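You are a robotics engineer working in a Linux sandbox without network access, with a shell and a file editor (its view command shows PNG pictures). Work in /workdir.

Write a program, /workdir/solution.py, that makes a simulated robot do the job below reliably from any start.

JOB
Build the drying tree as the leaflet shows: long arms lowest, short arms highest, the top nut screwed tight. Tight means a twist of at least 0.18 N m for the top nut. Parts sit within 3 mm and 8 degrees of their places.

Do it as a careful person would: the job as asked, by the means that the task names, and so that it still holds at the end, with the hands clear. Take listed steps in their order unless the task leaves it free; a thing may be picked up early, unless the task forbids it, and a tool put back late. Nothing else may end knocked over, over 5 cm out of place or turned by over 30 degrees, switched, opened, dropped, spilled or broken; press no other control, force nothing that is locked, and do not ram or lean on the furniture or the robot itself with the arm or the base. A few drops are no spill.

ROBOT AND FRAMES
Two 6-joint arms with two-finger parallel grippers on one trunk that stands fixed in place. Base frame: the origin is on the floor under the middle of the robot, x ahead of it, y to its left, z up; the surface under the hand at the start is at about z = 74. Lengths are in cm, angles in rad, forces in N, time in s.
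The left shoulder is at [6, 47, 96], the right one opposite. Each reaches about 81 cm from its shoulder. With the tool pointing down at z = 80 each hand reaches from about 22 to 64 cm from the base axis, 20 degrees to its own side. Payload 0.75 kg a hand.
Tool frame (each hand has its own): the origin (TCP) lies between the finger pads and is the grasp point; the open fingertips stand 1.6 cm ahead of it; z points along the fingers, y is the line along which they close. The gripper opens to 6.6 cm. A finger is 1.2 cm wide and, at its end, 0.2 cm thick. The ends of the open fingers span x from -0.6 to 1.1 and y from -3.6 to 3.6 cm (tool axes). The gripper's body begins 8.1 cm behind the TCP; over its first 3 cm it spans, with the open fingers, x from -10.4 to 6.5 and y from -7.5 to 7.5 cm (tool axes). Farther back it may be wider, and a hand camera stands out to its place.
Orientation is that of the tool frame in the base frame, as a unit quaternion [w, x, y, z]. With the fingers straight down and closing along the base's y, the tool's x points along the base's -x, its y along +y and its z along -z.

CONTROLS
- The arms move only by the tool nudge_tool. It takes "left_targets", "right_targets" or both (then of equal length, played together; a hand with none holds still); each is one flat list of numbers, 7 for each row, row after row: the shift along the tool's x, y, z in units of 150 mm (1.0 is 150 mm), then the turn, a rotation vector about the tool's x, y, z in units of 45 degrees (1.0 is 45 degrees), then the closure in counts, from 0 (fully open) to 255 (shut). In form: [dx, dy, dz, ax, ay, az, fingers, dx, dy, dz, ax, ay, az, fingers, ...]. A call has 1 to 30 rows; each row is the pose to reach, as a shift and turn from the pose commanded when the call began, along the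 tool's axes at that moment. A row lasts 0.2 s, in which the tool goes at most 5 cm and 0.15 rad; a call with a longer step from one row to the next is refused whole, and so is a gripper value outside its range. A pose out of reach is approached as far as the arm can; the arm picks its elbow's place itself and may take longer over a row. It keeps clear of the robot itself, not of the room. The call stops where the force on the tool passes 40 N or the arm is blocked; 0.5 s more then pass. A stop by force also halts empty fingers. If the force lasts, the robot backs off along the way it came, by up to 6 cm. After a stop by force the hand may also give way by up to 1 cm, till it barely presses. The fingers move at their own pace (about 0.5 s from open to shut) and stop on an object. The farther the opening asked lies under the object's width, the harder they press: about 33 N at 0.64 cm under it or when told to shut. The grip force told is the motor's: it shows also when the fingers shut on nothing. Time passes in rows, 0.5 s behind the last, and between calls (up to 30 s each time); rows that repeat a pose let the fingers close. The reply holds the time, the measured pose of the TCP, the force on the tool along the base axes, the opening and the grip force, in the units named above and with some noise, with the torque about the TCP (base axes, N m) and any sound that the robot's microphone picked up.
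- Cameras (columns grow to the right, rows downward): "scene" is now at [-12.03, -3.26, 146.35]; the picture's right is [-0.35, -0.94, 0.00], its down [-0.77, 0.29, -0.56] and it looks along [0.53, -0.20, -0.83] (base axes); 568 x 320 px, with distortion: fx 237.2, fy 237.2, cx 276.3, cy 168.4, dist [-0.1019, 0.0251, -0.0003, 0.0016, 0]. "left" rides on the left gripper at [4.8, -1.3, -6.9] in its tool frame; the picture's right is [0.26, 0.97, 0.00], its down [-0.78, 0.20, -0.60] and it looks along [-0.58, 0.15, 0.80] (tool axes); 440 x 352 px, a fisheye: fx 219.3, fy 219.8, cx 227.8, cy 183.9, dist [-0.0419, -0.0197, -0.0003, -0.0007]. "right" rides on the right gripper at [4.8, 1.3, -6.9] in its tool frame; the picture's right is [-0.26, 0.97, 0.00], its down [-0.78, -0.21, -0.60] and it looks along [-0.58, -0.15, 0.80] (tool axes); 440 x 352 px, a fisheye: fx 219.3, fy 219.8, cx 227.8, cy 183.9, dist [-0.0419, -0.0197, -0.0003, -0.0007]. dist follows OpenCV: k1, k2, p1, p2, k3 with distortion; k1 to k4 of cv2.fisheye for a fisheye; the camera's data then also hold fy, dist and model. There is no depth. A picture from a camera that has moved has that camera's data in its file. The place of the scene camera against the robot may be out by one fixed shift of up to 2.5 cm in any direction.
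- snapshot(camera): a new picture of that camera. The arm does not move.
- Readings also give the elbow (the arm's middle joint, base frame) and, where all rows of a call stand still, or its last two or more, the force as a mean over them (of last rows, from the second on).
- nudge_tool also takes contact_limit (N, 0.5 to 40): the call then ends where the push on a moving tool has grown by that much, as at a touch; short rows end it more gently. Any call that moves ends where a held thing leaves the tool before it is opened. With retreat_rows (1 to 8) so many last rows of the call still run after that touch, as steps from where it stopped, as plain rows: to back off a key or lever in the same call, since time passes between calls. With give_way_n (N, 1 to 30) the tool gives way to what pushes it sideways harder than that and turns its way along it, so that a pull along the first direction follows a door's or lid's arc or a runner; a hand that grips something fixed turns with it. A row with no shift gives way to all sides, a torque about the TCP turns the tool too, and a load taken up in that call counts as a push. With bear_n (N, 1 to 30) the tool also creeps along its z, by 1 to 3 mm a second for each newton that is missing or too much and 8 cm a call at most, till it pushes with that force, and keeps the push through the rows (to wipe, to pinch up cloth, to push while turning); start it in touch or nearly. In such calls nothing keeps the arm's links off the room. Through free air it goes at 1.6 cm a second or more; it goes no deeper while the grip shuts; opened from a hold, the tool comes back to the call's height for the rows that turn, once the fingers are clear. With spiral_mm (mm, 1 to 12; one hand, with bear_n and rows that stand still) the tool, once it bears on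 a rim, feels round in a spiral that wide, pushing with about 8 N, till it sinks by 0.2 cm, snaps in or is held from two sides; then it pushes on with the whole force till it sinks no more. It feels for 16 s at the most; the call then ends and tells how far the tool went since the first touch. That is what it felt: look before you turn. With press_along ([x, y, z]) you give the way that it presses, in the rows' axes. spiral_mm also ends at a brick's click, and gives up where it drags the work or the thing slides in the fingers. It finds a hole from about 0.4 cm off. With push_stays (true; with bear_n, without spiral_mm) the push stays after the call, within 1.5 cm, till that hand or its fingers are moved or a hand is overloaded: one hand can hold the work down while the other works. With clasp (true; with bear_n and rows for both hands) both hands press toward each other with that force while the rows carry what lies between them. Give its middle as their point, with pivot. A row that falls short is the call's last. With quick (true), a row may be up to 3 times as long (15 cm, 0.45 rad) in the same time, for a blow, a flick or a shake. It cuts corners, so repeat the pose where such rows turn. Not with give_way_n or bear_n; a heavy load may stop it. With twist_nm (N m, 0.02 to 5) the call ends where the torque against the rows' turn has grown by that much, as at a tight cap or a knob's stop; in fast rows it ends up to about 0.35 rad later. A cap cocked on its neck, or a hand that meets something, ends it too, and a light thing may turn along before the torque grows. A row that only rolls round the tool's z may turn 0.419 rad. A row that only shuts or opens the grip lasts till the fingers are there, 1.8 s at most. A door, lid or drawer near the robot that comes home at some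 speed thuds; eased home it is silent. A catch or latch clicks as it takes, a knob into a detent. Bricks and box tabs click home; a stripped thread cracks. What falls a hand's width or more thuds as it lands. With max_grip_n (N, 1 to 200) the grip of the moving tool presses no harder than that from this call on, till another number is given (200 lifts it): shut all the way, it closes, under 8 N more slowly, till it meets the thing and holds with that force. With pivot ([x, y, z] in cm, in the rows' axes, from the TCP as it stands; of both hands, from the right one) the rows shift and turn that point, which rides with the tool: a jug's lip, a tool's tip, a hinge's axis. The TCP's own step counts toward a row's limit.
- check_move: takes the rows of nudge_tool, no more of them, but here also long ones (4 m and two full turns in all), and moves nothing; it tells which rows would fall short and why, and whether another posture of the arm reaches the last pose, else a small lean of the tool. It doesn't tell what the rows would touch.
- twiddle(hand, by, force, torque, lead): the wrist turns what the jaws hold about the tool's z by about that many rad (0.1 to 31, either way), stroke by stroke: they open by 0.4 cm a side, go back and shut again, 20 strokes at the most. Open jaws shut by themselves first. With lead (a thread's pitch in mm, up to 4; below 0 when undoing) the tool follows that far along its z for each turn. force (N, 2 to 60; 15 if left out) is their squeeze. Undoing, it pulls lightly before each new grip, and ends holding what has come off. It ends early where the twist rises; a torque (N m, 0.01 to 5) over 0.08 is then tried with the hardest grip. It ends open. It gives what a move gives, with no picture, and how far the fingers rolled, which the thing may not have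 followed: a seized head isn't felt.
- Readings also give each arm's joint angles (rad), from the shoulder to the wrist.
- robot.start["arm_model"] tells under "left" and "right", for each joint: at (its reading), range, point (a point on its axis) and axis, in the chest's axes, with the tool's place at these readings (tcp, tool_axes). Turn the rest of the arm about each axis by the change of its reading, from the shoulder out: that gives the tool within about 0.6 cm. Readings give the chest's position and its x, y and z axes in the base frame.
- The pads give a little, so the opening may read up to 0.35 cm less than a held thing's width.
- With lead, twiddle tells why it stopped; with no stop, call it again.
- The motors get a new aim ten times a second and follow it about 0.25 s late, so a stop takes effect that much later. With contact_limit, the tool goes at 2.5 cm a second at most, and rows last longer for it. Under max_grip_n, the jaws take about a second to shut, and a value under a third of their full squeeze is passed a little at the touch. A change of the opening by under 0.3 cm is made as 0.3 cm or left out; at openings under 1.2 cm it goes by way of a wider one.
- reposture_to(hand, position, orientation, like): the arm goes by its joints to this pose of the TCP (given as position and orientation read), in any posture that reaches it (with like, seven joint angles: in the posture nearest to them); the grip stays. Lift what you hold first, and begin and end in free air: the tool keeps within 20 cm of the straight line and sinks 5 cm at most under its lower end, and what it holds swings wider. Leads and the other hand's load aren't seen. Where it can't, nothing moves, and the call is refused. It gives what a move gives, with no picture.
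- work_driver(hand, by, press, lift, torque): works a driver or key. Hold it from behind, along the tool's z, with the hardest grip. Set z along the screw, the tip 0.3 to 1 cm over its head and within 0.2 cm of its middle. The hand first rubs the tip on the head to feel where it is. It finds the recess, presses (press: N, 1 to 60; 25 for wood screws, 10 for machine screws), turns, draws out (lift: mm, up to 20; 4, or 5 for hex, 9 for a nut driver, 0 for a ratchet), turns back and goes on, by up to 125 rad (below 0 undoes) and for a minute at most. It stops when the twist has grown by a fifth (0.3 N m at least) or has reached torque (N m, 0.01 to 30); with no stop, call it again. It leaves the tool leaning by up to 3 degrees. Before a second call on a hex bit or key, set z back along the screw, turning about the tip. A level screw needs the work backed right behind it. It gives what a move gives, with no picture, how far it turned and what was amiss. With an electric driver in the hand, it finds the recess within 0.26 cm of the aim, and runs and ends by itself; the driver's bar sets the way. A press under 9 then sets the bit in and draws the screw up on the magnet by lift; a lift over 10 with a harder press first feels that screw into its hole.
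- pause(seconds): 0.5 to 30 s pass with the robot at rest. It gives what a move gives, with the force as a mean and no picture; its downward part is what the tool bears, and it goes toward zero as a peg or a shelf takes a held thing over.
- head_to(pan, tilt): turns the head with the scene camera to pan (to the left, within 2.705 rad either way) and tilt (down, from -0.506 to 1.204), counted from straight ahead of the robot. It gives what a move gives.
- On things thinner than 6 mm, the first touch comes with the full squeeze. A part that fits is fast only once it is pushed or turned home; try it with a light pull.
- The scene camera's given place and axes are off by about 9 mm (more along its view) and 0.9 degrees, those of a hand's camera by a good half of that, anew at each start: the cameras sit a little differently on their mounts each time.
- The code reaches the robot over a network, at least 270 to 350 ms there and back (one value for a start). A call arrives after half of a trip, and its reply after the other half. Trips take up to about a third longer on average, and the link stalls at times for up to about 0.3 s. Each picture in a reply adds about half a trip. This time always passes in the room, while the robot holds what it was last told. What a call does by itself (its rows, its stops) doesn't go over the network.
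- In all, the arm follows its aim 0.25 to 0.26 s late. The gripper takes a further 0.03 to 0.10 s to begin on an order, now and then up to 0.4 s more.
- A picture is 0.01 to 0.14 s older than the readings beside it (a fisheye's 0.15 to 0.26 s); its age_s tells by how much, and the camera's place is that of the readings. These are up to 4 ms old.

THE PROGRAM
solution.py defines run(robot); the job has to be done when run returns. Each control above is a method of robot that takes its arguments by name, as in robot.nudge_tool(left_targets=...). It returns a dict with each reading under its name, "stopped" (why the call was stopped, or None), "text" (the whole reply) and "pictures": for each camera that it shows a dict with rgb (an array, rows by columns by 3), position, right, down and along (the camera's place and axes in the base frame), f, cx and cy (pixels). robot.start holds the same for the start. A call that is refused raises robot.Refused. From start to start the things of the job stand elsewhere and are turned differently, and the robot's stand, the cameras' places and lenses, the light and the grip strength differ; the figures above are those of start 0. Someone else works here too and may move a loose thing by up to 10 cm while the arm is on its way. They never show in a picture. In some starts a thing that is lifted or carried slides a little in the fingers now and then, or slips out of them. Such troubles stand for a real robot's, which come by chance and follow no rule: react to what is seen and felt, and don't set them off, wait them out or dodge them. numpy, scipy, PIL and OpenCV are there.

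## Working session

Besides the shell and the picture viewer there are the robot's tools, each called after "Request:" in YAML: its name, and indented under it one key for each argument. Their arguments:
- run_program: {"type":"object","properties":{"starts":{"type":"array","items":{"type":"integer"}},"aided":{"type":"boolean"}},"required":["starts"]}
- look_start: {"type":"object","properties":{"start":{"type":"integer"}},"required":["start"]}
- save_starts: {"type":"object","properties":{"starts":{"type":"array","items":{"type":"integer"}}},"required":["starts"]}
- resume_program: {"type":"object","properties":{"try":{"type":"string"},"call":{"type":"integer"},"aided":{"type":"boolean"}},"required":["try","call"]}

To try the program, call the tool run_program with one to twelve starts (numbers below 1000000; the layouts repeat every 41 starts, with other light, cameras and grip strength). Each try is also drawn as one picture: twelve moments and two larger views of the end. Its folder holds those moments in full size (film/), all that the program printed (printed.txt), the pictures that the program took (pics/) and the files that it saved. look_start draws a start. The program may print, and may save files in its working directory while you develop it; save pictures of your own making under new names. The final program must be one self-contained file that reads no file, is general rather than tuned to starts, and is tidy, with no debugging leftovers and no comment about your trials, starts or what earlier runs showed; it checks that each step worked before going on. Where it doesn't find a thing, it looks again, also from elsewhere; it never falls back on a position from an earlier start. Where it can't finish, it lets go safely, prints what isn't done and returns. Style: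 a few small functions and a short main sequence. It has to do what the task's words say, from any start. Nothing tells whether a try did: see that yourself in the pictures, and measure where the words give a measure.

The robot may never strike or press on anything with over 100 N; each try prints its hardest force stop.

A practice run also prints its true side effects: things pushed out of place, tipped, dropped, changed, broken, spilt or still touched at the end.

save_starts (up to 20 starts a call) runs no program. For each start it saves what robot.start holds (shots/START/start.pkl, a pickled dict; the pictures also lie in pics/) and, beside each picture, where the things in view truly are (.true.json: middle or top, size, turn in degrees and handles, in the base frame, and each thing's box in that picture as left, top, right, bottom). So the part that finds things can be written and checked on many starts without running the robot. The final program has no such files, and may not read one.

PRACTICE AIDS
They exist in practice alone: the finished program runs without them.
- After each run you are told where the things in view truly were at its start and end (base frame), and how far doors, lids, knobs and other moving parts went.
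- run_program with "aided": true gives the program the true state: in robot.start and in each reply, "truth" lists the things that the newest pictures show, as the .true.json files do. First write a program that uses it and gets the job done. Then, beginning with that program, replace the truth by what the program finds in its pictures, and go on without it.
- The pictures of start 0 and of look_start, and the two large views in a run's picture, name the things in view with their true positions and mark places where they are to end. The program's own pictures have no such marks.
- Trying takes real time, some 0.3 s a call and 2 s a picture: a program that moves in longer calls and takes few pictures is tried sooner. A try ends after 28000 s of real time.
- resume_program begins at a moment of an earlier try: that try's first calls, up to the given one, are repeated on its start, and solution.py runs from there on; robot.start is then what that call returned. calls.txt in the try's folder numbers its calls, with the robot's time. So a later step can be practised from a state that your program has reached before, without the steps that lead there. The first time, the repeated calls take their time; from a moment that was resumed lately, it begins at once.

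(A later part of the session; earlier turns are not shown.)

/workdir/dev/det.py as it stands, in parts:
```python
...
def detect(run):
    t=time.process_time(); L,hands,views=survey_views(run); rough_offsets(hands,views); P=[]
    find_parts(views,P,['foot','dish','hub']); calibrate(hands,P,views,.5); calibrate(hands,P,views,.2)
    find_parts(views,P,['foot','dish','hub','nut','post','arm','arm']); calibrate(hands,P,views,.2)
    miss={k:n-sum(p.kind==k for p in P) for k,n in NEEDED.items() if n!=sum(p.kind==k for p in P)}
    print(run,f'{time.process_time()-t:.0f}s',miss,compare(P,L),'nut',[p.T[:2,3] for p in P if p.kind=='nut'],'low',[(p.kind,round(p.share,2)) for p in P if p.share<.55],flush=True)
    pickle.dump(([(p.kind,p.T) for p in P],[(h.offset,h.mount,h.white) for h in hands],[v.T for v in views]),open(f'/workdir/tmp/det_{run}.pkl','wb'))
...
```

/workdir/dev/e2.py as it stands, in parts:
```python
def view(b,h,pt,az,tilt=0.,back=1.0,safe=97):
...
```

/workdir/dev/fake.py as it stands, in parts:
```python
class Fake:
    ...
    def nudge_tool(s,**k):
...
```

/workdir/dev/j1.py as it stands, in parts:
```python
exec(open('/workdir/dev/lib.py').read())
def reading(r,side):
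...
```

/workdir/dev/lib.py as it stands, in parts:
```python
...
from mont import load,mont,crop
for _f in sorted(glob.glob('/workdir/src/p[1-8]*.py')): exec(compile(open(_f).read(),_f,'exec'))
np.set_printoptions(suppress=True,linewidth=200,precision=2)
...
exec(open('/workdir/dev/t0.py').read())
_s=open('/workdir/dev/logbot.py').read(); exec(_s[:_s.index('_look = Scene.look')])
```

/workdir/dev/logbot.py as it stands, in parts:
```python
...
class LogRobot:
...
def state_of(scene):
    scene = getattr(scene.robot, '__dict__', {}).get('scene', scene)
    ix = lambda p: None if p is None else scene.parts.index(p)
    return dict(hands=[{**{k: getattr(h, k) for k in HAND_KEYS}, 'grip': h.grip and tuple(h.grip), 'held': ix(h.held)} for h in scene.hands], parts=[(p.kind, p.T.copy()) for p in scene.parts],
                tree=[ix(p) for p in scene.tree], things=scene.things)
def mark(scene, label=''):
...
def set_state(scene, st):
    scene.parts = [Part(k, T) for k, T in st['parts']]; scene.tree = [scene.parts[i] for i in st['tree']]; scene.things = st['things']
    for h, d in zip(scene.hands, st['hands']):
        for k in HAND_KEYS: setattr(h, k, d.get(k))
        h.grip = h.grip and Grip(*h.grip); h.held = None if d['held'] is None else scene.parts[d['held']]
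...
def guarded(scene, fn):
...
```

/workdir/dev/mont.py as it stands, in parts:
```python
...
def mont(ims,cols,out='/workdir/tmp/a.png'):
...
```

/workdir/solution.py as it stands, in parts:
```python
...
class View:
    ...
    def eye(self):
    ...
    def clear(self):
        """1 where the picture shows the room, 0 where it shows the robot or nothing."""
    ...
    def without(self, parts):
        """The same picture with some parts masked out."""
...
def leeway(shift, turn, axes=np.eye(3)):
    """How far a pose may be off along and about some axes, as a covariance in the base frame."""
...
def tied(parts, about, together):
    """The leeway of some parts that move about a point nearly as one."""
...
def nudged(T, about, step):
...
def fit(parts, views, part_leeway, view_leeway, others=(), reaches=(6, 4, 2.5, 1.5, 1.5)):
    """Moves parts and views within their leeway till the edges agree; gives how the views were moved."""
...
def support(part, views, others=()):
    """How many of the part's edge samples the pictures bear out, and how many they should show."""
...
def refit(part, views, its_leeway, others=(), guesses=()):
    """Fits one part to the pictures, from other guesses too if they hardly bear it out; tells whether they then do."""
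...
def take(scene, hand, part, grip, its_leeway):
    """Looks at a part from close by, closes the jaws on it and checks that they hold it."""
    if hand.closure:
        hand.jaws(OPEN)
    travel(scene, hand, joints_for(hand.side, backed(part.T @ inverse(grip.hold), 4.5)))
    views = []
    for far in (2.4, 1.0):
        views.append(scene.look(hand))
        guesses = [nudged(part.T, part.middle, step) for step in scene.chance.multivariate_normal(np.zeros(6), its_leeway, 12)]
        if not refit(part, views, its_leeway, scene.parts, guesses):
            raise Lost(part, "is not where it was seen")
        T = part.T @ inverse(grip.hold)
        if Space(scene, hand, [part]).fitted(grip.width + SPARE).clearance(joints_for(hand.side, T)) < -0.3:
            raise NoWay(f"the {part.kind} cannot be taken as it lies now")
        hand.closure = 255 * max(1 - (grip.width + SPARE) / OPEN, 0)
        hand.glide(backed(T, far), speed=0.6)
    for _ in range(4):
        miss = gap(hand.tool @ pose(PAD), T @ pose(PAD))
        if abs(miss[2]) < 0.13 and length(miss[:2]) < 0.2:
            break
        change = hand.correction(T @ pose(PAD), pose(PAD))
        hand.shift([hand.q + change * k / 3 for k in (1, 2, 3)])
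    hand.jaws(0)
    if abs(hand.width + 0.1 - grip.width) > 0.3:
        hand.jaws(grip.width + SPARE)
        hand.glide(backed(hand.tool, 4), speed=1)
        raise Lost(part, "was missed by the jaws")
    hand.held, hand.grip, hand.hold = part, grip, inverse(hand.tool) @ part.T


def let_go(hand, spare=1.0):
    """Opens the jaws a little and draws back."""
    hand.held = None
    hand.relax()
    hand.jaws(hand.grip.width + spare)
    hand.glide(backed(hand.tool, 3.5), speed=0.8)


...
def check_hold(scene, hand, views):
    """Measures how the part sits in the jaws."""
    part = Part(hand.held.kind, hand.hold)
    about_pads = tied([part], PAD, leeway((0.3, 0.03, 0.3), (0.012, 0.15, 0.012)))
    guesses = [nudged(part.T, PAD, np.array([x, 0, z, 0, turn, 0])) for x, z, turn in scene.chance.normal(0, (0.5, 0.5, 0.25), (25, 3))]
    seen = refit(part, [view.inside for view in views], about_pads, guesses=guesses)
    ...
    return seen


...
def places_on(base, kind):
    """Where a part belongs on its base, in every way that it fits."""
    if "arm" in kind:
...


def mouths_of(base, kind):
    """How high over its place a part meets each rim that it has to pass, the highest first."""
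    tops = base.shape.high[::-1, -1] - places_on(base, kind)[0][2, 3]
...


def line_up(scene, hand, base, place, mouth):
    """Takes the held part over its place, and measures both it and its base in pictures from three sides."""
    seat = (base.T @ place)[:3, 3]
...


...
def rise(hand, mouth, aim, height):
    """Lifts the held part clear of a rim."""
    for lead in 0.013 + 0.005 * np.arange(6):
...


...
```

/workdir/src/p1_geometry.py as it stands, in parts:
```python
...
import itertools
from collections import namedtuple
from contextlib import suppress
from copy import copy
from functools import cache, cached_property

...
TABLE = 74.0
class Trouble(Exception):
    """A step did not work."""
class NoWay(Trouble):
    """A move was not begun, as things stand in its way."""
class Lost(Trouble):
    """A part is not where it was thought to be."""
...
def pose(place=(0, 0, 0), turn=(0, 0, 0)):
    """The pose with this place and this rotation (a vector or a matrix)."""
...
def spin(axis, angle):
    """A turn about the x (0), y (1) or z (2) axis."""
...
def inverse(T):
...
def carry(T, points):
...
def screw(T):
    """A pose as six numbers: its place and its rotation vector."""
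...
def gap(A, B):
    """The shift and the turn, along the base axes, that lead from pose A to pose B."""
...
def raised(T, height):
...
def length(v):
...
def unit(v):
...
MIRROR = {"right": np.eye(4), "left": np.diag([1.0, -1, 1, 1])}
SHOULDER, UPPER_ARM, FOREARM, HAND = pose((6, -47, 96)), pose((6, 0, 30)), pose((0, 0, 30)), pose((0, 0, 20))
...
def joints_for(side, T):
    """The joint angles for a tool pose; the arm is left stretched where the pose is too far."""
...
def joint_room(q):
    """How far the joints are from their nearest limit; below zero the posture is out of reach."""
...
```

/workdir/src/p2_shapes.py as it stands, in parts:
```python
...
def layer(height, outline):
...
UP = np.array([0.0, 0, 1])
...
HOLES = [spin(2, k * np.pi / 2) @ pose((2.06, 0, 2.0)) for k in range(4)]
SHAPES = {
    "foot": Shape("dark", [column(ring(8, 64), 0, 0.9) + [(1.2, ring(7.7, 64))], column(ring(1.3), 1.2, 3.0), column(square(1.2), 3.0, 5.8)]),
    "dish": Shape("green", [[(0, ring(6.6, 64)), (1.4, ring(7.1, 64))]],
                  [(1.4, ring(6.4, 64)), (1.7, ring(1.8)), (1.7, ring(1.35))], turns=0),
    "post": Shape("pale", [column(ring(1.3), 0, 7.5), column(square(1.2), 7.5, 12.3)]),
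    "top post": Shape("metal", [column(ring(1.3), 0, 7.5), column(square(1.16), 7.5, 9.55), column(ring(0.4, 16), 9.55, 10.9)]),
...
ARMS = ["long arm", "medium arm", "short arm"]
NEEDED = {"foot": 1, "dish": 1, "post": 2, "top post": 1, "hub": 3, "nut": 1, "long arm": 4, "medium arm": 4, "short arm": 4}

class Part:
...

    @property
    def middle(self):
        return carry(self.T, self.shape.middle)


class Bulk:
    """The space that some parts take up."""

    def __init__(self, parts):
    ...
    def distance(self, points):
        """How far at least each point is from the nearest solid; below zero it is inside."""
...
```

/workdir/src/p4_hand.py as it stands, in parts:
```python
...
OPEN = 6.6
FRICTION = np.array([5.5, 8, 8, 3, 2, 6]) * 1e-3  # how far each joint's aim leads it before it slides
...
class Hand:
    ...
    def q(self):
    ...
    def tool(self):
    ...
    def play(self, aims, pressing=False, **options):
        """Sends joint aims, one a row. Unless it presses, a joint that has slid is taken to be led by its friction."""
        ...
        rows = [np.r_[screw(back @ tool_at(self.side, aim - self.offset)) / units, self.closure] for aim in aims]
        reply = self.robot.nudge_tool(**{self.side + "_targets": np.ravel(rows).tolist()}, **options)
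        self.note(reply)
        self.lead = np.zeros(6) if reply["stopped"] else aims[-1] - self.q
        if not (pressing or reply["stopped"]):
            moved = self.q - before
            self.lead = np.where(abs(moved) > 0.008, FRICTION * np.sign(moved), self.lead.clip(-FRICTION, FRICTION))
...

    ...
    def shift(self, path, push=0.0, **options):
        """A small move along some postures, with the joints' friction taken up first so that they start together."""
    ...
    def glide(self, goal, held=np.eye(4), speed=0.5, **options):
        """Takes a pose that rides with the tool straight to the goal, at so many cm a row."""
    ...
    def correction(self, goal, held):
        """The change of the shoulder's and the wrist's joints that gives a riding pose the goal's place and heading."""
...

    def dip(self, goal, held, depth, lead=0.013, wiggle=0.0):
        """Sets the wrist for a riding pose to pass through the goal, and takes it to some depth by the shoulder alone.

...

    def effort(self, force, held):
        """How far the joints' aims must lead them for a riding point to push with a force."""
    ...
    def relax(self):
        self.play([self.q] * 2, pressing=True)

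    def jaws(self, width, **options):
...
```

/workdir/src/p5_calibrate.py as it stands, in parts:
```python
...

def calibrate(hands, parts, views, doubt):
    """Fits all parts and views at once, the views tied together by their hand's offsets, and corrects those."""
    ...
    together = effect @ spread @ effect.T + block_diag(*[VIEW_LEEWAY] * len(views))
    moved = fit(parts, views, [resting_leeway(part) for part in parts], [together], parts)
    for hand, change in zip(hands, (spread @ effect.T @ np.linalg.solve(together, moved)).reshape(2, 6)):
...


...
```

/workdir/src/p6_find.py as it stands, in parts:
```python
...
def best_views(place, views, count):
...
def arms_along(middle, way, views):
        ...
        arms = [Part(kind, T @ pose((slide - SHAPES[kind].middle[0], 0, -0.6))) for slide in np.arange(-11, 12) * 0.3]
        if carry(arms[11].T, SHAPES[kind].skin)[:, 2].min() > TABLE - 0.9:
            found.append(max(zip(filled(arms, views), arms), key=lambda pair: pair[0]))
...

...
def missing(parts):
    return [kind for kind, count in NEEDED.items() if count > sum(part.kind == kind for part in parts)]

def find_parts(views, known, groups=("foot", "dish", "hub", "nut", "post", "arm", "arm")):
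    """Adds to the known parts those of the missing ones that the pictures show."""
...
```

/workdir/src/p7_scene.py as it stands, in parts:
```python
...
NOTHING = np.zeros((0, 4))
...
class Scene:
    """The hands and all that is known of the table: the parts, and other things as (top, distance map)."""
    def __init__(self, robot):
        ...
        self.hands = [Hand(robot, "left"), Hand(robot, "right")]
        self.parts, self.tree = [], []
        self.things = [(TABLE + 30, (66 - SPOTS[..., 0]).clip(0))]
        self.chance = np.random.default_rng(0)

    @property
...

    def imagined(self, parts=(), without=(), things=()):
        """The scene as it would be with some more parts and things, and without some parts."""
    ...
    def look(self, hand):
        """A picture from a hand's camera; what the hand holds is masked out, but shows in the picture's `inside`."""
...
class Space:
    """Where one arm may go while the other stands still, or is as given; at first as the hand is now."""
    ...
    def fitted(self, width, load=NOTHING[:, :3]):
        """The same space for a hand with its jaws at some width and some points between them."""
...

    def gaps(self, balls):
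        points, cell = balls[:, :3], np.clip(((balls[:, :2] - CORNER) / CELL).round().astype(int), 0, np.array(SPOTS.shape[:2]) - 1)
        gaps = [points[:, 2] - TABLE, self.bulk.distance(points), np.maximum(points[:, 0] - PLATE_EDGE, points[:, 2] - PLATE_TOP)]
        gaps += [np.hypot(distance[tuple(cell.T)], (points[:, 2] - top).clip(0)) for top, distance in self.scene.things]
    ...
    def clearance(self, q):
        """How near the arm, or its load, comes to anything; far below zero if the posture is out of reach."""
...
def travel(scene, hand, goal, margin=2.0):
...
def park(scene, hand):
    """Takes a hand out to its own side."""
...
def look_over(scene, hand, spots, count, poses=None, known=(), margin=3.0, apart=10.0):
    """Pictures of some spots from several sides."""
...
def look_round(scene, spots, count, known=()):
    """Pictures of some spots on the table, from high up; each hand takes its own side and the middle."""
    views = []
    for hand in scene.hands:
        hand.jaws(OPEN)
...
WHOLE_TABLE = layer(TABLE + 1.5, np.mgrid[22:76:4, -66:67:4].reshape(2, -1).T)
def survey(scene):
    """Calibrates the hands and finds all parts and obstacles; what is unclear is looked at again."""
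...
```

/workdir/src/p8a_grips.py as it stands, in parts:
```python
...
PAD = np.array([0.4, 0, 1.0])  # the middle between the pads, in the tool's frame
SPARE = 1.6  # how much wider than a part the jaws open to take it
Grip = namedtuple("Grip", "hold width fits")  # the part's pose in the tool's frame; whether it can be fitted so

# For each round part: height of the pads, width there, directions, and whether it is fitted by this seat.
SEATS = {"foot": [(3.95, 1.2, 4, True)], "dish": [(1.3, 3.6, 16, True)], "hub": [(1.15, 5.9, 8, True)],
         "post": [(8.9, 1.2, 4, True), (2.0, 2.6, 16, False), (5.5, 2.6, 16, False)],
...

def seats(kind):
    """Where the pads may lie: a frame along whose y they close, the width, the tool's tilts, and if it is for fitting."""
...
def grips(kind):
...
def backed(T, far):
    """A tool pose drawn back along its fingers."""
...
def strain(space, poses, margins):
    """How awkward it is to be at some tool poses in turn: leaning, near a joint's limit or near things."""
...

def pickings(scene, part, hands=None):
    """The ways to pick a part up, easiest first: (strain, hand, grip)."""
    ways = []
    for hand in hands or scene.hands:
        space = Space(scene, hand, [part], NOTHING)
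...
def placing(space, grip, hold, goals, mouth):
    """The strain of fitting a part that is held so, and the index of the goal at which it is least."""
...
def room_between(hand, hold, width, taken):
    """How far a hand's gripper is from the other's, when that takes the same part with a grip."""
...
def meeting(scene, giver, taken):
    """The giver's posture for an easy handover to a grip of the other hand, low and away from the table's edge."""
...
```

```bash
cd /workdir && python3 - <<'E'
def sub(f,a,b,n=1):
    s=open(f).read(); assert a in s,(f,a); open(f,'w').write(s.replace(a,b,n))
sub('src/p1_geometry.py','from collections import namedtuple','from collections import Counter')
sub('src/p1_geometry.py','from copy import copy\n','from copy import copy\n')
f='src/p2_shapes.py'
sub(f,'''NEEDED = {"foot": 1, "dish": 1, "post": 2, "top post": 1, "hub": 3, "nut": 1, "long arm": 4, "medium arm": 4, "short arm": 4}''',
'''ORDER = ["foot", "dish", "post", "hub", *["long arm"] * 4, "post", "hub", *["medium arm"] * 4,
         "top post", "hub", *["short arm"] * 4, "nut"]''')
sub(f,'''        return carry(self.T, self.shape.middle)
''','''        return carry(self.T, self.shape.middle)

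    @property
    def skin(self):
        return carry(self.T, self.shape.skin)
''')
sub('src/p6_find.py','''    return [kind for kind, count in NEEDED.items() if count > sum(part.kind == kind for part in parts)]''','''    return Counter(ORDER) - Counter(part.kind for part in parts)''')
sub('src/p6_find.py','''carry(arms[11].T, SHAPES[kind].skin)[:, 2]''','''arms[11].skin[:, 2]''')
sub('dev/det.py',"miss={k:n-sum(p.kind==k for p in P) for k,n in NEEDED.items() if n!=sum(p.kind==k for p in P)}","miss=dict(missing(P))")
f='src/p5_calibrate.py'
sub(f,'def calibrate(hands, parts, views, doubt):','def calibrate(hands, parts, views, doubt, others=()):')
sub(f,'[together], parts)','[together], [*parts, *others])')

f='src/p4_hand.py'
sub(f,'''        reply = self.robot.nudge_tool(**{self.side + "_targets": np.ravel(rows).tolist()}, **options)
''','''        try:
            reply = self.robot.nudge_tool(**{self.side + "_targets": np.ravel(rows).tolist()}, **options)
        except self.robot.Refused as refusal:
            raise Trouble(f"a move of the {self.side} hand was refused: {refusal}") from None
''')
sub(f,'''    def dip(self''','''    def settle(self, goal, held):
        """Takes up what a move has left between a riding pose and its goal."""
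        for _ in range(4):
            miss = gap(self.tool @ held, goal)
            if abs(miss[2]) < 0.13 and length(miss[:2]) < 0.2:
                break
            self.shift(np.linspace(self.q, self.q + self.correction(goal, held), 4)[1:])

    def dip(self''')
sub(f,'''        self.play([self.q] * 2, pressing=True)
''','''        self.play(np.linspace(self.q + self.lead, self.q, 5)[1:], pressing=True)

    def roll(self, change, **options):
        """Turns the tool about its own z; tells whether nothing stopped it."""
        start, step = self.q + self.lead, np.eye(6)[5] * MIRROR[self.side][1, 1] * change
        shares = np.linspace(0, 1, int(abs(change) / 0.4) + 2)[1:]
        return self.play([start + step * share for share in (*shares, 1, 1)], pressing=True, **options)

    @property
    def rolled(self):
        return self.q[5] * MIRROR[self.side][1, 1]

    @property
    def twist(self):
        """The torque with which the tool turns about its z, with the wrist's friction."""
        return -self.tool[:3, 2] @ self.reply[self.side + "_torque"]
''')

f='src/p7_scene.py'
sub(f,'''        self.parts, self.tree = [], []
''','''        self.parts, self.tree = [], []
        self.planned = []  # the finished tree; while the foot is not at its site, also the way there
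        self.tries = Counter()
''')
sub(f,'''    def imagined(''','''    @property
    def holder(self):
        return next((hand for hand in self.hands if hand.held), None)

    def imagined(''')
open(f,'a').write('''

def look_again(scene, place=None):
    """Looks round a place, then over the whole table: forgets the loose parts that have gone and finds the missing ones."""
    near = [] if place is None else [(WHOLE_TABLE[length(WHOLE_TABLE[:, :2] - place[:2]) < 15], 5)]
    for spots, count in [*near, (WHOLE_TABLE, 13)]:
        views = look_round(scene, spots, count) if len(spots) else []
        shown = [part for part in scene.loose if views and cdist(spots, [part.middle]).min() < 10]
        if shown:
            calibrate(scene.hands, shown, views, 0.02, scene.tree)
        for part in shown:
            good, seen = support(part, best_views(part.middle, views, 6), scene.parts)
            if good < 0.4 * seen - 10:
                scene.parts.remove(part)
        find_parts(views, scene.parts)
        if views and not missing(scene.parts):
            break
''')

f='src/p8a_grips.py'
sub(f,'''Grip = namedtuple("Grip", "hold width fits")  # the part's pose in the tool's frame; whether it can be fitted so
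''','')
sub(f,'"foot": [(3.95, 1.2, 4, True)]','"foot": [(2.2, 2.6, 16, True)]')
sub(f,'''def seats(kind):''','''class Grip:
    """A part's pose in the tool's frame, its width there, and whether it can be fitted when held so."""

    def __init__(self, hold, width, fits):
        self.hold, self.width, self.fits = hold, width, fits


def seats(kind):''')
sub(f,'def pickings(scene, part, hands=None):','def pickings(scene, part):')
sub(f,'for hand in hands or scene.hands:','for hand in scene.hands:')
E
cat > src/p8b_handling.py <<'E'


# ------------------------------------------------------------------ taking and passing a part

def find_near(scene, part, views, its_leeway):
    """Corrects a part's pose by some pictures from close by."""
    guesses = [nudged(part.T, part.middle, step) for step in scene.chance.multivariate_normal(np.zeros(6), its_leeway, 12)]
    if not refit(part, views, its_leeway, scene.parts, guesses):
        raise Lost(part, "is not where it was seen")


def take(scene, hand, part, grip, its_leeway):
    """Looks at a part from close by, closes the jaws on it and checks that they hold it."""
    if hand.closure:
        hand.jaws(OPEN, max_grip_n=200)
    travel(scene, hand, joints_for(hand.side, backed(part.T @ inverse(grip.hold), 4.5)))
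    views = []
    for far in (2.4, 1.0):
        views.append(scene.look(hand))
        find_near(scene, part, views, its_leeway)
        T = part.T @ inverse(grip.hold)
        if Space(scene, hand, [part]).fitted(grip.width + SPARE).clearance(joints_for(hand.side, T)) < -0.3:
            raise NoWay(f"the {part.kind} cannot be taken as it lies now")
        hand.closure = 255 * max(1 - (grip.width + SPARE) / OPEN, 0)
        hand.glide(backed(T, far), speed=0.6)
    hand.settle(T @ pose(PAD), pose(PAD))
    hand.jaws(0)
    if abs(hand.width + 0.1 - grip.width) > 0.3:
        hand.jaws(grip.width + SPARE)
        hand.glide(backed(hand.tool, 4), speed=1)
        raise Lost(part, "was missed by the jaws")
    hand.held, hand.grip, hand.hold = part, grip, inverse(hand.tool) @ part.T


def let_go(hand, spare=1.0):
    """Opens the jaws a little and draws back."""
    hand.held = None
    hand.relax()
    hand.jaws(hand.grip.width + spare)
    hand.glide(backed(hand.tool, 3.5), speed=0.8)


def take_from_table(scene, hand, part, grip):
    scene.tries.update([(part, hand), (part, hand, grip)])
    park(scene, scene.other(hand))
    take(scene, hand, part, grip, leeway((0.8, 0.8, 0.25), (0.02, 0.02, 0.1)))


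def check_hold(scene, hand, views):
    """Measures how the part sits in the jaws."""
    part = Part(hand.held.kind, hand.hold)
    about_pads = tied([part], PAD, leeway((0.3, 0.03, 0.3), (0.012, 0.15, 0.012)))
    guesses = [nudged(part.T, PAD, np.array([x, 0, z, 0, turn, 0])) for x, z, turn in scene.chance.normal(0, (0.5, 0.5, 0.25), (25, 3))]
    seen = refit(part, [view.inside for view in views], about_pads, guesses=guesses)
    hand.hold, hand.held.T = part.T, hand.tool @ part.T
    return seen


def hand_over(scene, giver, wanted):
    """Passes the held part to the other hand, into the first of the wanted grips that can be met; tells whether it did."""
    taker, part = scene.other(giver), giver.held
    if wanted:
        check_hold(scene, giver, [scene.look(giver)])
    for grip in [grip for grip in wanted if room_between(giver, giver.hold, giver.width, grip) > 0.8][:5]:
        posture = meeting(scene, giver, grip)
        if posture is None:
            continue
        park(scene, taker)
        travel(scene, giver, posture)
        try:
            take(scene, taker, part, grip, leeway(0.5, 0.03))
        except (Lost, NoWay):
            check_hold(scene, giver, [scene.look(giver)])
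            continue
        let_go(giver, SPARE)
        park(scene, giver)
        return True
    park(scene, taker)
    return False


# ------------------------------------------------------------------ fitting a part onto another

SEARCH = [(0, 0)] * 3 + [tuple(radius * spin(2, 2.4 * k)[:2, 0]) for k, radius in enumerate(np.linspace(0.1, 0.26, 9))]


def places_on(base, kind):
    """Where a part belongs on its base, in every way that it fits."""
    if "arm" in kind:
        return HOLES
    height = {"dish": 1.2, "hub": 7.5}.get(kind, 3.0 if base.kind == "foot" else 9.5)
    count = SHAPES[kind].turns or 12
    return [pose((0, 0, height), (0, 0, ("post" in kind) * np.pi / 4 + 2 * np.pi * k / count)) for k in range(count)]


def mouths_of(base, kind):
    """How high over its place a part meets each rim that it has to pass, the highest first."""
    tops = base.shape.high[::-1, -1] - places_on(base, kind)[0][2, 3]
    return [1.8] if "arm" in kind else list(tops[tops > 0.5])


def stem_at(scene, seat):
    """The parts of the tree's stem that are next to a point."""
    return [part for part in scene.tree if "arm" not in part.kind and Bulk([part]).distance(seat[None]) < 2]


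def line_up(scene, hand, base, place, mouth):
    """Takes the held part over its place, and measures both it and its base in pictures from three sides."""
    seat = (base.T @ place)[:3, 3]
    hover = raised(base.T @ place @ inverse(hand.hold), mouth + 1.5)
    travel(scene, hand, joints_for(hand.side, hover))
    views = [scene.look(hand)]
    check_hold(scene, hand, views)
    views[0].clear = views[0].inside.without([Part(hand.held.kind, hand.hold)]).clear
    group = stem_at(scene, seat)
    spots = np.vstack([part.skin for part in group]) + 0.15 * UP
    spots = spots[(length(spots[:, :2] - seat[:2]) < 3.5) & (spots[:, 2] > seat[2] - 0.3)]
    asides = (pose(step) @ hover for step in scene.chance.uniform((-5, -5, -1), (5, 5, 3), (600, 3)))
    views += look_over(scene, hand, spots, 2, asides, views, margin=1.1, apart=3)
    trial, others = [Part(part.kind, part.T) for part in group], [part for part in scene.parts if part not in (hand.held, *group)]
    fit(trial, views, [tied(trial, seat, leeway((0.6, 0.6, 0.3), (0.025, 0.025, 0.05)))], [leeway(0.02, 0.002)] * len(views),
        others + trial, (12, 9, 6, 4, 2.5, 1.5, 1.5))
    good, seen = np.sum([support(part, views, others + trial) for part in trial], axis=0)
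    if good < 0.4 * max(seen, 60):
        raise Lost(base, "is not where it was seen")
    moved = pose((trial[group.index(base)].T @ place)[:3, 3] - seat)
    for part in scene.tree:
        part.T = trial[group.index(part)].T if part in group else moved @ part.T
    check_hold(scene, hand, views)
    travel(scene, hand, joints_for(hand.side, raised(base.T @ place @ inverse(hand.hold), mouth + 1.2)), 0.6)


def height_over(goal, hand):
    return (inverse(goal) @ hand.tool @ hand.hold)[2, 3]


def rise(hand, mouth, aim, height):
    """Lifts the held part clear of a rim."""
    for lead in 0.013 + 0.005 * np.arange(6):
        if height_over(mouth, hand) > height:
            break
        hand.dip(aim, hand.hold, -height - 0.15, lead)


def thread(hand, mouth, depth):
    """Pecks about with the held part till it drops so deep over a rim; tells whether it did."""
    hand.glide(mouth @ pose((0, 0, 0.5)), hand.hold, speed=0.3)
    touch = 0.0
    for aside in SEARCH:
        aim = mouth @ pose((*aside, touch))
        rise(hand, mouth, aim, touch + 0.3)
        hand.dip(aim, hand.hold, 0.65, wiggle=0.04)
        if height_over(mouth, hand) < min(touch, 0) - 0.3:
            hand.dip(mouth @ pose(screw(inverse(mouth) @ hand.tool @ hand.hold)[:3]), hand.hold, 0.45, wiggle=0.04)
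            if height_over(mouth, hand) < -depth:
                return True
        touch = np.clip(height_over(mouth, hand), -0.3, 0.3)
    rise(hand, mouth, mouth, touch + 0.5)
    return False


def slide(hand, goal):
    """Lowers the held part along the goal's axis, wiggling and pushing where it sticks."""
    stalls = 0
    while stalls < 3 and (left := height_over(goal, hand)) > (0.08 if stalls == 0 else -0.3):
        aside = (inverse(goal) @ hand.tool @ hand.hold)[:2, 3] / 2
        to = goal @ pose((*aside, max(left - 0.7, -0.2 if stalls == 0 else left - 0.3)))
        aims = [joints_for(hand.side, to @ spin(2, 0.05 * way) @ inverse(hand.hold))
                for way in ((0, 1, 1, -1, -1, 0.5, -0.5, 0, 0) if stalls else (0, 0, 0))]
        lead = FRICTION * np.tanh((aims[-1] - hand.q) / 0.003) + hand.effort(-UP * (1 + 2.5 * stalls), hand.hold)
        hand.play([(hand.q + aims[0]) / 2 + lead] + [aim + lead for aim in aims], pressing=True)
        stalls = stalls + 1 if left - height_over(goal, hand) < 0.1 else 0


def height_left(scene, hand, part, base, place):
    """How high a part that was let go sits over its place, measured against the stem in one picture."""
    views, seat = [scene.look(hand)], (base.T @ place)[:3, 3]
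    group = stem_at(scene, seat)
    others = [other for other in scene.parts if other not in (part, *group)]

    def tried(height):
        trial = [Part(part.kind, base.T @ place @ pose((0, 0, height))), *(Part(other.kind, other.T) for other in group)]
        together = tied(trial, seat, leeway(0.3, 0.03))
        together[:6, :6] += tied(trial[:1], seat, leeway((0.01, 0.01, 0.5), 0.02))
        fit(trial, views, [together], [], others + trial, (9, 6, 4, 2.5, 1.5, 1.5))
        good, seen = np.transpose([support(thing, views, others + trial) for thing in trial])
        return (good - 0.35 * seen).sum(), good[0] / max(seen[0], 40), trial[0].T, inverse(trial[1 + group.index(base)].T @ place)

    _, part.share, part.T, back = max(map(tried, (0, 0.6, 1.4, 2.4)), key=lambda result: result[0])
    if part.share < 0.4:
        raise Lost(part, "has not stayed on the tree")
    return (back @ part.T)[2, 3]


def push_home(scene, hand, base, place):
    """Slides the held part down to its place and lets go; if it is then seen to sit higher, it is taken and pushed again."""
    part = hand.held
    for _ in range(3):
        slide(hand, base.T @ place)
        let_go(hand)
        if height_left(scene, hand, part, base, place) < 0.22:
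            return
        take(scene, hand, part, hand.grip, leeway(0.15, 0.02))
    raise Trouble(f"the {part.kind} does not go home")


def screw_down(scene, hand, goal):
    """Runs the nut down its thread with a light grip, stroke by stroke, and then tightens it with a firm one."""
    nut, hand.held, reach = hand.held, None, 2.3
    for _ in range(20):
        hand.jaws(0, max_grip_n=8)
        free = hand.roll(reach - hand.rolled, twist_nm=0.12)
        hand.relax()
        hand.jaws(4.3)
        hand.roll(-reach - hand.rolled)
        find_near(scene, nut, [scene.look(hand)], leeway(0.3, 0.04))
        height = (inverse(goal) @ nut.T)[2, 3]
        over = pose(nut.T[:3, 3] + (3.3 - min(height, 0)) * UP, hand.tool[:3, :3])
        for _ in range(3):
            if length(gap(hand.tool, over)[:3]) > 0.15:
                hand.dip(over, np.eye(4), 0)
        if not free and height < 0.3 and tighten(hand):
            return let_go(hand, 1.2)
    raise Trouble("the nut does not come tight")


def tighten(hand):
    """Turns the nut in small steps till the twist is well over what counts as tight; tells whether it got there."""
    hand.jaws(0, max_grip_n=200)
    twists = [0]
    while len(twists) < 70 and min(twists[-2:]) < 0.37 and hand.width > 2.9:
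        hand.roll(0.015)
        twists.append(hand.twist)
    return min(twists[-2:]) >= 0.37
E
cat > src/p8c_planning.py <<'E'


# ------------------------------------------------------------------ planning the tree and the room for it

def seating(tree, kind):
    """The part of a tree that the next one of a kind goes onto, and the places on it that are still free."""
    base = [part for part in tree if part.kind in (["hub"] if "arm" in kind else ["foot", "post", "top post"])][-1]
    return base, [place for place in places_on(base, kind)
                  if all(length(gap(part.T, base.T @ place)[:3]) > 1 for part in tree if part.kind == kind)]


def completed(tree):
    """The tree as it will be."""
    tree = list(tree)
    for kind in ORDER[len(tree):]:
        base, places = seating(tree, kind)
        tree.append(Part(kind, base.T @ places[0]))
    return tree


def lifting_room(scene, part):
    """The balls that gripper and part pass through, for some ways to lift it straight up if no other part lay about."""
    if getattr(part, "lifted_from", None) is not part.T:
        ways, rooms = pickings(scene.imagined(without=scene.loose), part), []
        for _, hand, grip in ways[:6] + ways[6::len(ways) // 24 + 1]:
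            balls = hand.balls(joints_for(hand.side, part.T @ inverse(grip.hold)), min(grip.width + SPARE, OPEN))[:-12]
            balls = np.r_[balls[::2], balls[-2:]]
            rooms.append(np.vstack([balls + [0, 0, height, 0.6] for height in (0, 4, 8, 12)]))
        part.lifted_from, part.rooms = part.T, rooms
    return part.rooms


def shut_in(scene, parts, around):
    """Those of some parts that could not be lifted straight up with other parts around."""
    bulk = Bulk(around)

    def free(part):
        if bulk.distance(part.skin).min() > 25:
            return True
        rising = np.vstack([part.skin[::2] + height * UP for height in np.arange(0, 16, 1.5)])
        return bulk.distance(rising).min() > 0.7 and any(
            (bulk.distance(room[:, :3]) - room[:, 3]).min() > 0.5 for room in lifting_room(scene, part))

    return [part for part in parts if not free(part)]


def next_places(scene, kind):
    """The base for the next part of a kind, and those places on it that shut in the fewest of its fellows."""
    built = scene.planned[:ORDER.index(kind, len(scene.tree))]
    base, places = seating(built, kind)
    if "arm" in kind and base in scene.tree:
        fellows = [part for part in scene.loose if part.kind == kind]
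        harm = [len(shut_in(scene, fellows, built + [Part(kind, base.T @ place)])) for place in places]
        places = [place for place, count in zip(places, harm) if count == min(harm)]
    return base, places


def fitting(scene, hand, kind, seat, grip, hold):
    """The strain of fitting a part that is held so on a seat (a base and places), and the easiest of those places."""
    base, places = seat
    total, k = placing(Space(scene, hand, other=NOTHING), grip, hold, [base.T @ place for place in places], mouths_of(base, kind)[0])
    return (total if grip.fits else np.inf), places[k]


def fitting_grips(scene, kind):
    """For each hand the grips with which it can fit the next part of a kind, easiest first, with their strain."""
    seat, found = next_places(scene, kind), {}
    for hand in scene.hands:
        strains = [(grip, fitting(scene, hand, kind, seat, grip, grip.hold)[0]) for grip in grips(kind) if grip.fits]
        found[hand] = dict(sorted((pair for pair in strains if pair[1] < np.inf), key=lambda pair: pair[1]))
    return found


def rating(scene, kind):
    """A function that tells how much work is left once a hand has a part of this kind in some grip."""
    usable = fitting_grips(scene, kind)

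    @cache
    def work(hand, grip):
        passed = (3 + total for taken, total in usable[scene.other(hand)].items()
                  if "arm" in kind and room_between(hand, grip.hold, grip.width, taken) > 1.3)
        return usable[hand][grip] if grip in usable[hand] else next(passed, 7)

    return work


# ------------------------------------------------------------------ moving loose parts

def covered(scene, part):
    rising = np.vstack([part.skin + height * UP for height in np.arange(0.7, 4, 0.7)])
    return Bulk([other for other in scene.parts if other is not part]).distance(rising).min() < -0.2


def liftings(scene, parts, work=lambda hand, grip: 0):
    """The ways to lift one of some parts, best first; a way that has been tried counts as worse."""
    ways = [(total + work(hand, grip) + scene.tries[part, hand, grip] + 0.5 * scene.tries[part, hand], hand, part, grip)
            for part in parts if not covered(scene, part) for total, hand, grip in pickings(scene, part)]
    return sorted(ways, key=lambda way: way[0])


def lift(scene, ways, parts):
    """Picks a part up in the best of some ways; if there is none, picks up what is in the way of the parts."""
    if not ways:
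        near = sorted((part for part in scene.loose if part.kind != "foot"), key=lambda part: Bulk(parts).distance(part.skin).min())
        near = [part for part in near if part not in parts][:5]
        ways = liftings(scene, [part for part in near if liftings(scene.imagined(without=[part]), parts)]) or liftings(scene, near[:2])
    if not ways:
        raise NoWay(f"no hand can get at the {parts[0].kind}")
    _, hand, part, grip = ways[0]
    take_from_table(scene, hand, part, grip)
    hand.glide(raised(hand.tool, 3.5), speed=0.8)


def rests(kind):
    """The ways in which a part is put on the table."""
    shape = SHAPES[kind]
    turns = [spin(0, np.pi / 2), spin(0, -np.pi / 2), spin(1, 1.85 / shape.high[0, 0])] if "arm" in kind else [np.eye(4)]
    return [raised(T, TABLE - carry(T, shape.points)[:, 2].min()) for T in turns]


def free_spots(scene, hand):
    """Places for the held part that the hand reaches, clear of all things and of the planned tree: (strain, part there)."""
    kind, chance, space = hand.held.kind, scene.chance, Space(scene, hand, other=NOTHING)
    empty, planned, ways = space.fitted(hand.width + SPARE), Bulk(scene.planned), rests(kind)
    for _ in range(4000):
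        part = Part(kind, pose(chance.uniform((26, -62, 0), (64, 62, 0)), chance.uniform(-np.pi, np.pi) * UP) @ ways[chance.integers(len(ways))])
        T, skin = part.T @ inverse(hand.hold), part.skin
        if joint_room(joints_for(hand.side, T)) > 0.05 and skin[:, 0].min() > 25 and abs(skin[:, 1]).max() < 64:
            room = min(space.bulk.distance(skin).min(), planned.distance(skin).min(), space.gaps(layer(0, skin), table=False).min())
            if room > 2 and (total := strain(empty, (T, backed(T, 3.5), raised(T, 3)), (0.05, 0.7, 0.7))) < np.inf:
                yield total + 0.25 * max(7 - room, 0) + 0.01 * length(part.middle - hand.held.middle), part


def set_down(scene, hand):
    """Puts the held part on the table, where it is out of the way and easy to fetch."""
    part = hand.held
    park(scene, scene.other(hand))
    check_hold(scene, hand, [scene.look(hand)])
    later, work = scene.imagined(scene.planned[len(scene.tree):], [part]), rating(scene, part.kind)
    spots = sorted(itertools.islice(free_spots(scene, hand), 150), key=lambda spot: spot[0])
    spots = itertools.islice((spot for spot in spots if not shut_in(later, [spot[1]], scene.planned)), 20)
    spots = [(total + min([way[0] for way in liftings(later, [there], work)], default=20), there.T) for total, there in spots]
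    if not spots:
        raise NoWay(f"there is no room to put the {part.kind} down")
    goal = raised(min(spots, key=lambda spot: spot[0])[1], 0.05)
    travel(scene, hand, joints_for(hand.side, raised(goal, 3) @ inverse(hand.hold)))
    check_hold(scene, hand, [scene.look(hand)])
    hand.glide(raised(goal, 0.6), hand.hold)
    hand.settle(goal, hand.hold)
    let_go(hand, SPARE)
    part.T = raised(goal, -0.05)


def clear_away(scene, in_the_way):
    """Sets parts aside for as long as a function names some that are in the way."""
    for _ in range(12):
        if not (parts := in_the_way()):
            return
        lift(scene, liftings(scene, parts), parts)
        set_down(scene, scene.holder)
    raise Trouble("no room can be made for the tree")


def fetch(scene, kind):
    """Gets a part of this kind into a hand that can fit it; those that the tree would shut in come first."""
    for _ in range(10):
        hand = scene.holder
        if hand is None:
            parts, work = [part for part in scene.loose if part.kind == kind], rating(scene, kind)
            if not parts:
                raise Trouble(f"no {kind} has been found")
            lift(scene, liftings(scene, shut_in(scene, parts, scene.planned), work) or liftings(scene, parts, work), parts)
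        elif hand.held.kind != kind:
            set_down(scene, hand)
        elif fitting(scene, hand, kind, next_places(scene, kind), hand.grip, hand.hold)[0] < np.inf:
            return hand
        elif "arm" not in kind or not hand_over(scene, hand, list(fitting_grips(scene, kind)[scene.other(hand)])):
            set_down(scene, hand)
    raise Trouble(f"the {kind} cannot be taken so that it can be fitted")


# ------------------------------------------------------------------ the foot's site

REACH = 46.5  # how far from its shoulder a hand can turn the nut on the finished tree


def way_to(foot, site):
    """The foot at some points of the straight way to a site."""
    way = gap(foot.T, site)
    return [Part("foot", nudged(foot.T, foot.T[:3, 3], way * share)) for share in np.linspace(1, 0, int(length(way[:2]) / 3) + 1, False)]


def on_the_way(scene, way):
    """The loose parts that the foot, or the hand on it, would meet on a way."""
    bulk = Bulk(way)
    return [part for part in scene.loose
            if part.kind != "foot" and bulk.distance(part.skin).min() < (2 if "post" in part.kind else 0.8)]


def choose_site(scene, foot):
    """Where the foot is to stand: within a hand's reach for the nut, no arm pointing at its shoulder, little to clear away."""
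    sites, space = [], Space(scene.imagined(without=scene.parts), scene.hands[0], other=NOTHING)
    for hand, far, bearing in itertools.product(scene.hands, (REACH, REACH - 1.5, REACH - 3), np.arange(0.3, 1.1, 0.025)):
        shoulder, other = (MIRROR[hand.side] @ SHOULDER)[:2, 3], (MIRROR[scene.other(hand).side] @ SHOULDER)[:2, 3]
        bearing *= MIRROR[hand.side][1, 1]
        place = shoulder + far * spin(2, bearing)[:2, 0]
        for yaw in bearing + np.array([1, 3]) * np.pi / 8:
            turn = (yaw - screw(foot.T)[5] + np.pi / 4) % (np.pi / 2) - np.pi / 4
            site = pose((*place, TABLE), (screw(foot.T)[5] + turn) * UP)
            way = way_to(foot, site)
            if place[0] > 30.5 and space.gaps(np.array([(*part.T[:2, 3], TABLE + 1, 8) for part in way]), table=False).min() > 0.5:
                sites.append((0.04 * length(place - foot.T[:2, 3]) + 0.7 * abs(turn) + 0.12 * length(place - other)
                              + 1.5 * (hand.side == "left"), site))
    best = (np.inf, None)
    for cost, site in sorted(sites, key=lambda pair: pair[0]):
        if cost < best[0]:
            tree, others = completed([Part("foot", site)]), [part for part in scene.loose if part.kind not in ("foot", "dish")]
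            early = [part for part in others if part.kind == "long arm"]
            moved = {*on_the_way(scene, way_to(foot, site)), *shut_in(scene, early, tree[:4]),
                     *shut_in(scene, [part for part in others if part not in early], tree)}
            best = min(best, (cost + sum(3 if "arm" in part.kind and part.T[2, 2] > 0.9 else 1 for part in moved), site),
                       key=lambda pair: pair[0])
    if best[1] is None:
        raise NoWay("the foot cannot be slid to within reach")
    return best[1]


def drag(scene, foot, goal):
    """Slides the foot, which is too heavy to carry, by its collar; the jaws close along the way that it goes."""
    way, ways = gap(foot.T, goal), []
    for total, hand, grip in pickings(scene, foot):
        start, end = foot.T @ inverse(grip.hold), goal @ inverse(grip.hold)
        total += strain(Space(scene, hand, [foot], NOTHING).fitted(grip.width + SPARE), (end, backed(end, 3.5)), (0.05, 0.7))
        if total < np.inf and abs(joints_for(hand.side, start) - joints_for(hand.side, end)).max() < 1.5:
            ways.append((total + 3 * abs(start[:3, 0] @ unit(way[:3])) + 0.3 * scene.tries[foot, hand, grip], hand, grip))
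    if not ways:
        raise NoWay("no hand can slide the foot")
    _, hand, grip = min(ways, key=lambda way: way[0])
    take_from_table(scene, hand, foot, grip)
    start, pull = foot.T, 4 * UP + 3 * unit(way[:3])
    way = gap(start, goal)
    for share in [*np.linspace(0, 1, int(max(length(way[:3]) / 1.3, abs(way[5]) / 0.1)) + 2)[1:], 1, 1, 1]:
        to = nudged(start, start[:3, 3], way * share)
        aim = joints_for(hand.side, to @ inverse(hand.hold))
        aim += FRICTION * np.sign(aim - hand.q) + hand.effort(pull, hand.hold)
        hand.play(np.linspace(hand.q + hand.lead, aim, 6)[1:], pressing=True)
        miss = gap(foot.T, to)[:3] * [1, 1, 0]
        pull = (pull + miss).clip(-16, 16)
        if share == 1 and length(miss) < 0.4:
            break
    let_go(hand, SPARE)
    foot.T = pose((*foot.T[:2, 3], TABLE), screw(foot.T)[5] * UP)
    find_near(scene, foot, [scene.look(hand)], leeway((0.6, 0.6, 0.2), (0.005, 0.005, 0.3)))
E
cat > src/p9_main.py <<'E'


# ------------------------------------------------------------------ the job

def place_foot(scene):
    foot = next((part for part in scene.parts if part.kind == "foot"), None)
    if foot is None:
        raise Trouble("no foot has been found")
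    site = choose_site(scene, foot)
    way = way_to(foot, site)
    scene.planned = completed([Part("foot", site)]) + way
    others = lambda: [part for part in scene.loose if part.kind not in ("foot", "dish")]
    clear_away(scene, lambda: on_the_way(scene, way) or shut_in(scene, others(), scene.planned[:4]))
    for _ in range(10):
        miss = gap(foot.T, site)
        if length(miss[:2]) < 0.9 and abs(miss[5]) < 0.16:
            return scene.tree.append(foot)
        stages = max(np.ceil(length(miss[:2]) / 8), 1)
        drag(scene, foot, nudged(foot.T, foot.T[:3, 3], miss * [1, 1, 0, 0, 0, 1] / stages))
    raise Trouble("the foot does not come to its site")


def add_part(scene, kind):
    """Makes room for the next part, fetches it and fits it."""
    scene.planned = completed(scene.tree)
    if "arm" in kind:
        storey = scene.planned[:ORDER.index(kind) + 4]
        clear_away(scene, lambda: [part for part in shut_in(scene, [part for part in scene.loose if part.kind != kind], storey)
                                   if liftings(scene.imagined(without=scene.loose), [part])])
    for _ in range(4):
        hand = fetch(scene, kind)
        part, (base, places) = hand.held, next_places(scene, kind)
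        place, mouths = fitting(scene, hand, kind, (base, places), hand.grip, hand.hold)[1], mouths_of(base, kind)
        line_up(scene, hand, base, place, mouths[0])
        goal = base.T @ place
        if all(thread(hand, goal @ pose((0, 0, mouth)), 0.38 if kind == "nut" else 0.62) for mouth in mouths):
            if kind == "nut":
                screw_down(scene, hand, goal)
            else:
                push_home(scene, hand, base, place)
            part.T = goal
            return scene.tree.append(part)
        hand.glide(goal @ pose((0, 0, mouths[0] + 1.2)), hand.hold)
    raise Trouble(f"the {kind} does not go onto the {base.kind}")


def recover(scene, trouble):
    """Empties the hands and looks at how things stand now."""
    while scene.holder:
        set_down(scene, scene.holder)
    part = trouble.part if isinstance(trouble, Lost) else None
    if part in scene.loose:
        scene.parts.remove(part)
    look_again(scene, part and part.middle)


def build(scene, kind):
    """One step of the leaflet, tried again after each trouble."""
    trouble = None
    for _ in range(8):
        try:
            if trouble:
                recover(scene, trouble)
            return place_foot(scene) if kind == "foot" else add_part(scene, kind)
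        except Trouble as new:
            trouble = new
    raise trouble


def withdraw(scene):
    """Puts down what the hands hold and takes them clear."""
    for hand in scene.hands:
        with suppress(Trouble):
            if hand.held:
                set_down(scene, hand)
        with suppress(Trouble):
            hand.held = None
            hand.jaws(OPEN)
            park(scene, hand)


def run(robot):
    scene = Scene(robot)
    try:
        survey(scene)
        for kind in ORDER:
            build(scene, kind)
    except Trouble as trouble:
        print(f"Not finished: {trouble}. Still to be fitted: {', '.join(ORDER[len(scene.tree):])}.")
    withdraw(scene)
E
python3 - <<'E'
def sub(f,a,b,n=1):
    s=open(f).read(); assert a in s,(f,a); open(f,'w').write(s.replace(a,b,n))
f='/workdir/src/p7_scene.py'
sub(f,'def gaps(self, balls):','def gaps(self, balls, table=True):')
sub(f,'gaps = [points[:, 2] - TABLE, self.bulk','gaps = [points[:, 2] - TABLE * table, self.bulk')
f='/workdir/dev/logbot.py'
sub(f,"h.grip and tuple(h.grip)","h.grip and (h.grip.hold, h.grip.width, h.grip.fits)")
sub(f,"things=scene.things)","things=scene.things, planned=[(p.kind, p.T) for p in scene.planned[len(scene.tree):]])")
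sub(f,"scene.things = st['things']\n","scene.things = st['things']\n    scene.planned = scene.tree + [Part(*p) for p in st.get('planned', [])]\n")
sub('/workdir/dev/lib.py',"src/p[1-8]*.py","src/p[1-9]*.py")
E
cat > dev/build.sh <<'E'
#!/bin/bash
# dev/build.sh            -> final solution ; dev/build.sh dev/x.py -> src + dev logger + scripts (their run() wins)
cd /workdir
if [ -z "$1" ]; then cat src/p*.py > solution.py; else cat src/p*.py dev/logbot.py "$@" > solution.py; fi
python3 -m py_compile solution.py && wc -l solution.py
E
cat > dev/t2.py <<'E'


def test(scene):
    survey(scene); mark(scene, f'surveyed {len(scene.parts)} {dict(missing(scene.parts))} pics {sum(l[0] == "snapshot" for l in scene.robot.log)}')
def run(robot): guarded(Scene(LogRobot(robot)), test)
E
dev/build.sh dev/t2.py
(for i in $(seq 1 200); do echo "$(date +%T) $(free -m | awk '/Mem/{print $3}') $(pgrep -c python)"; sleep 5; done > tmp/mon.txt 2>&1 &)
```

```text
1889 solution.py
```

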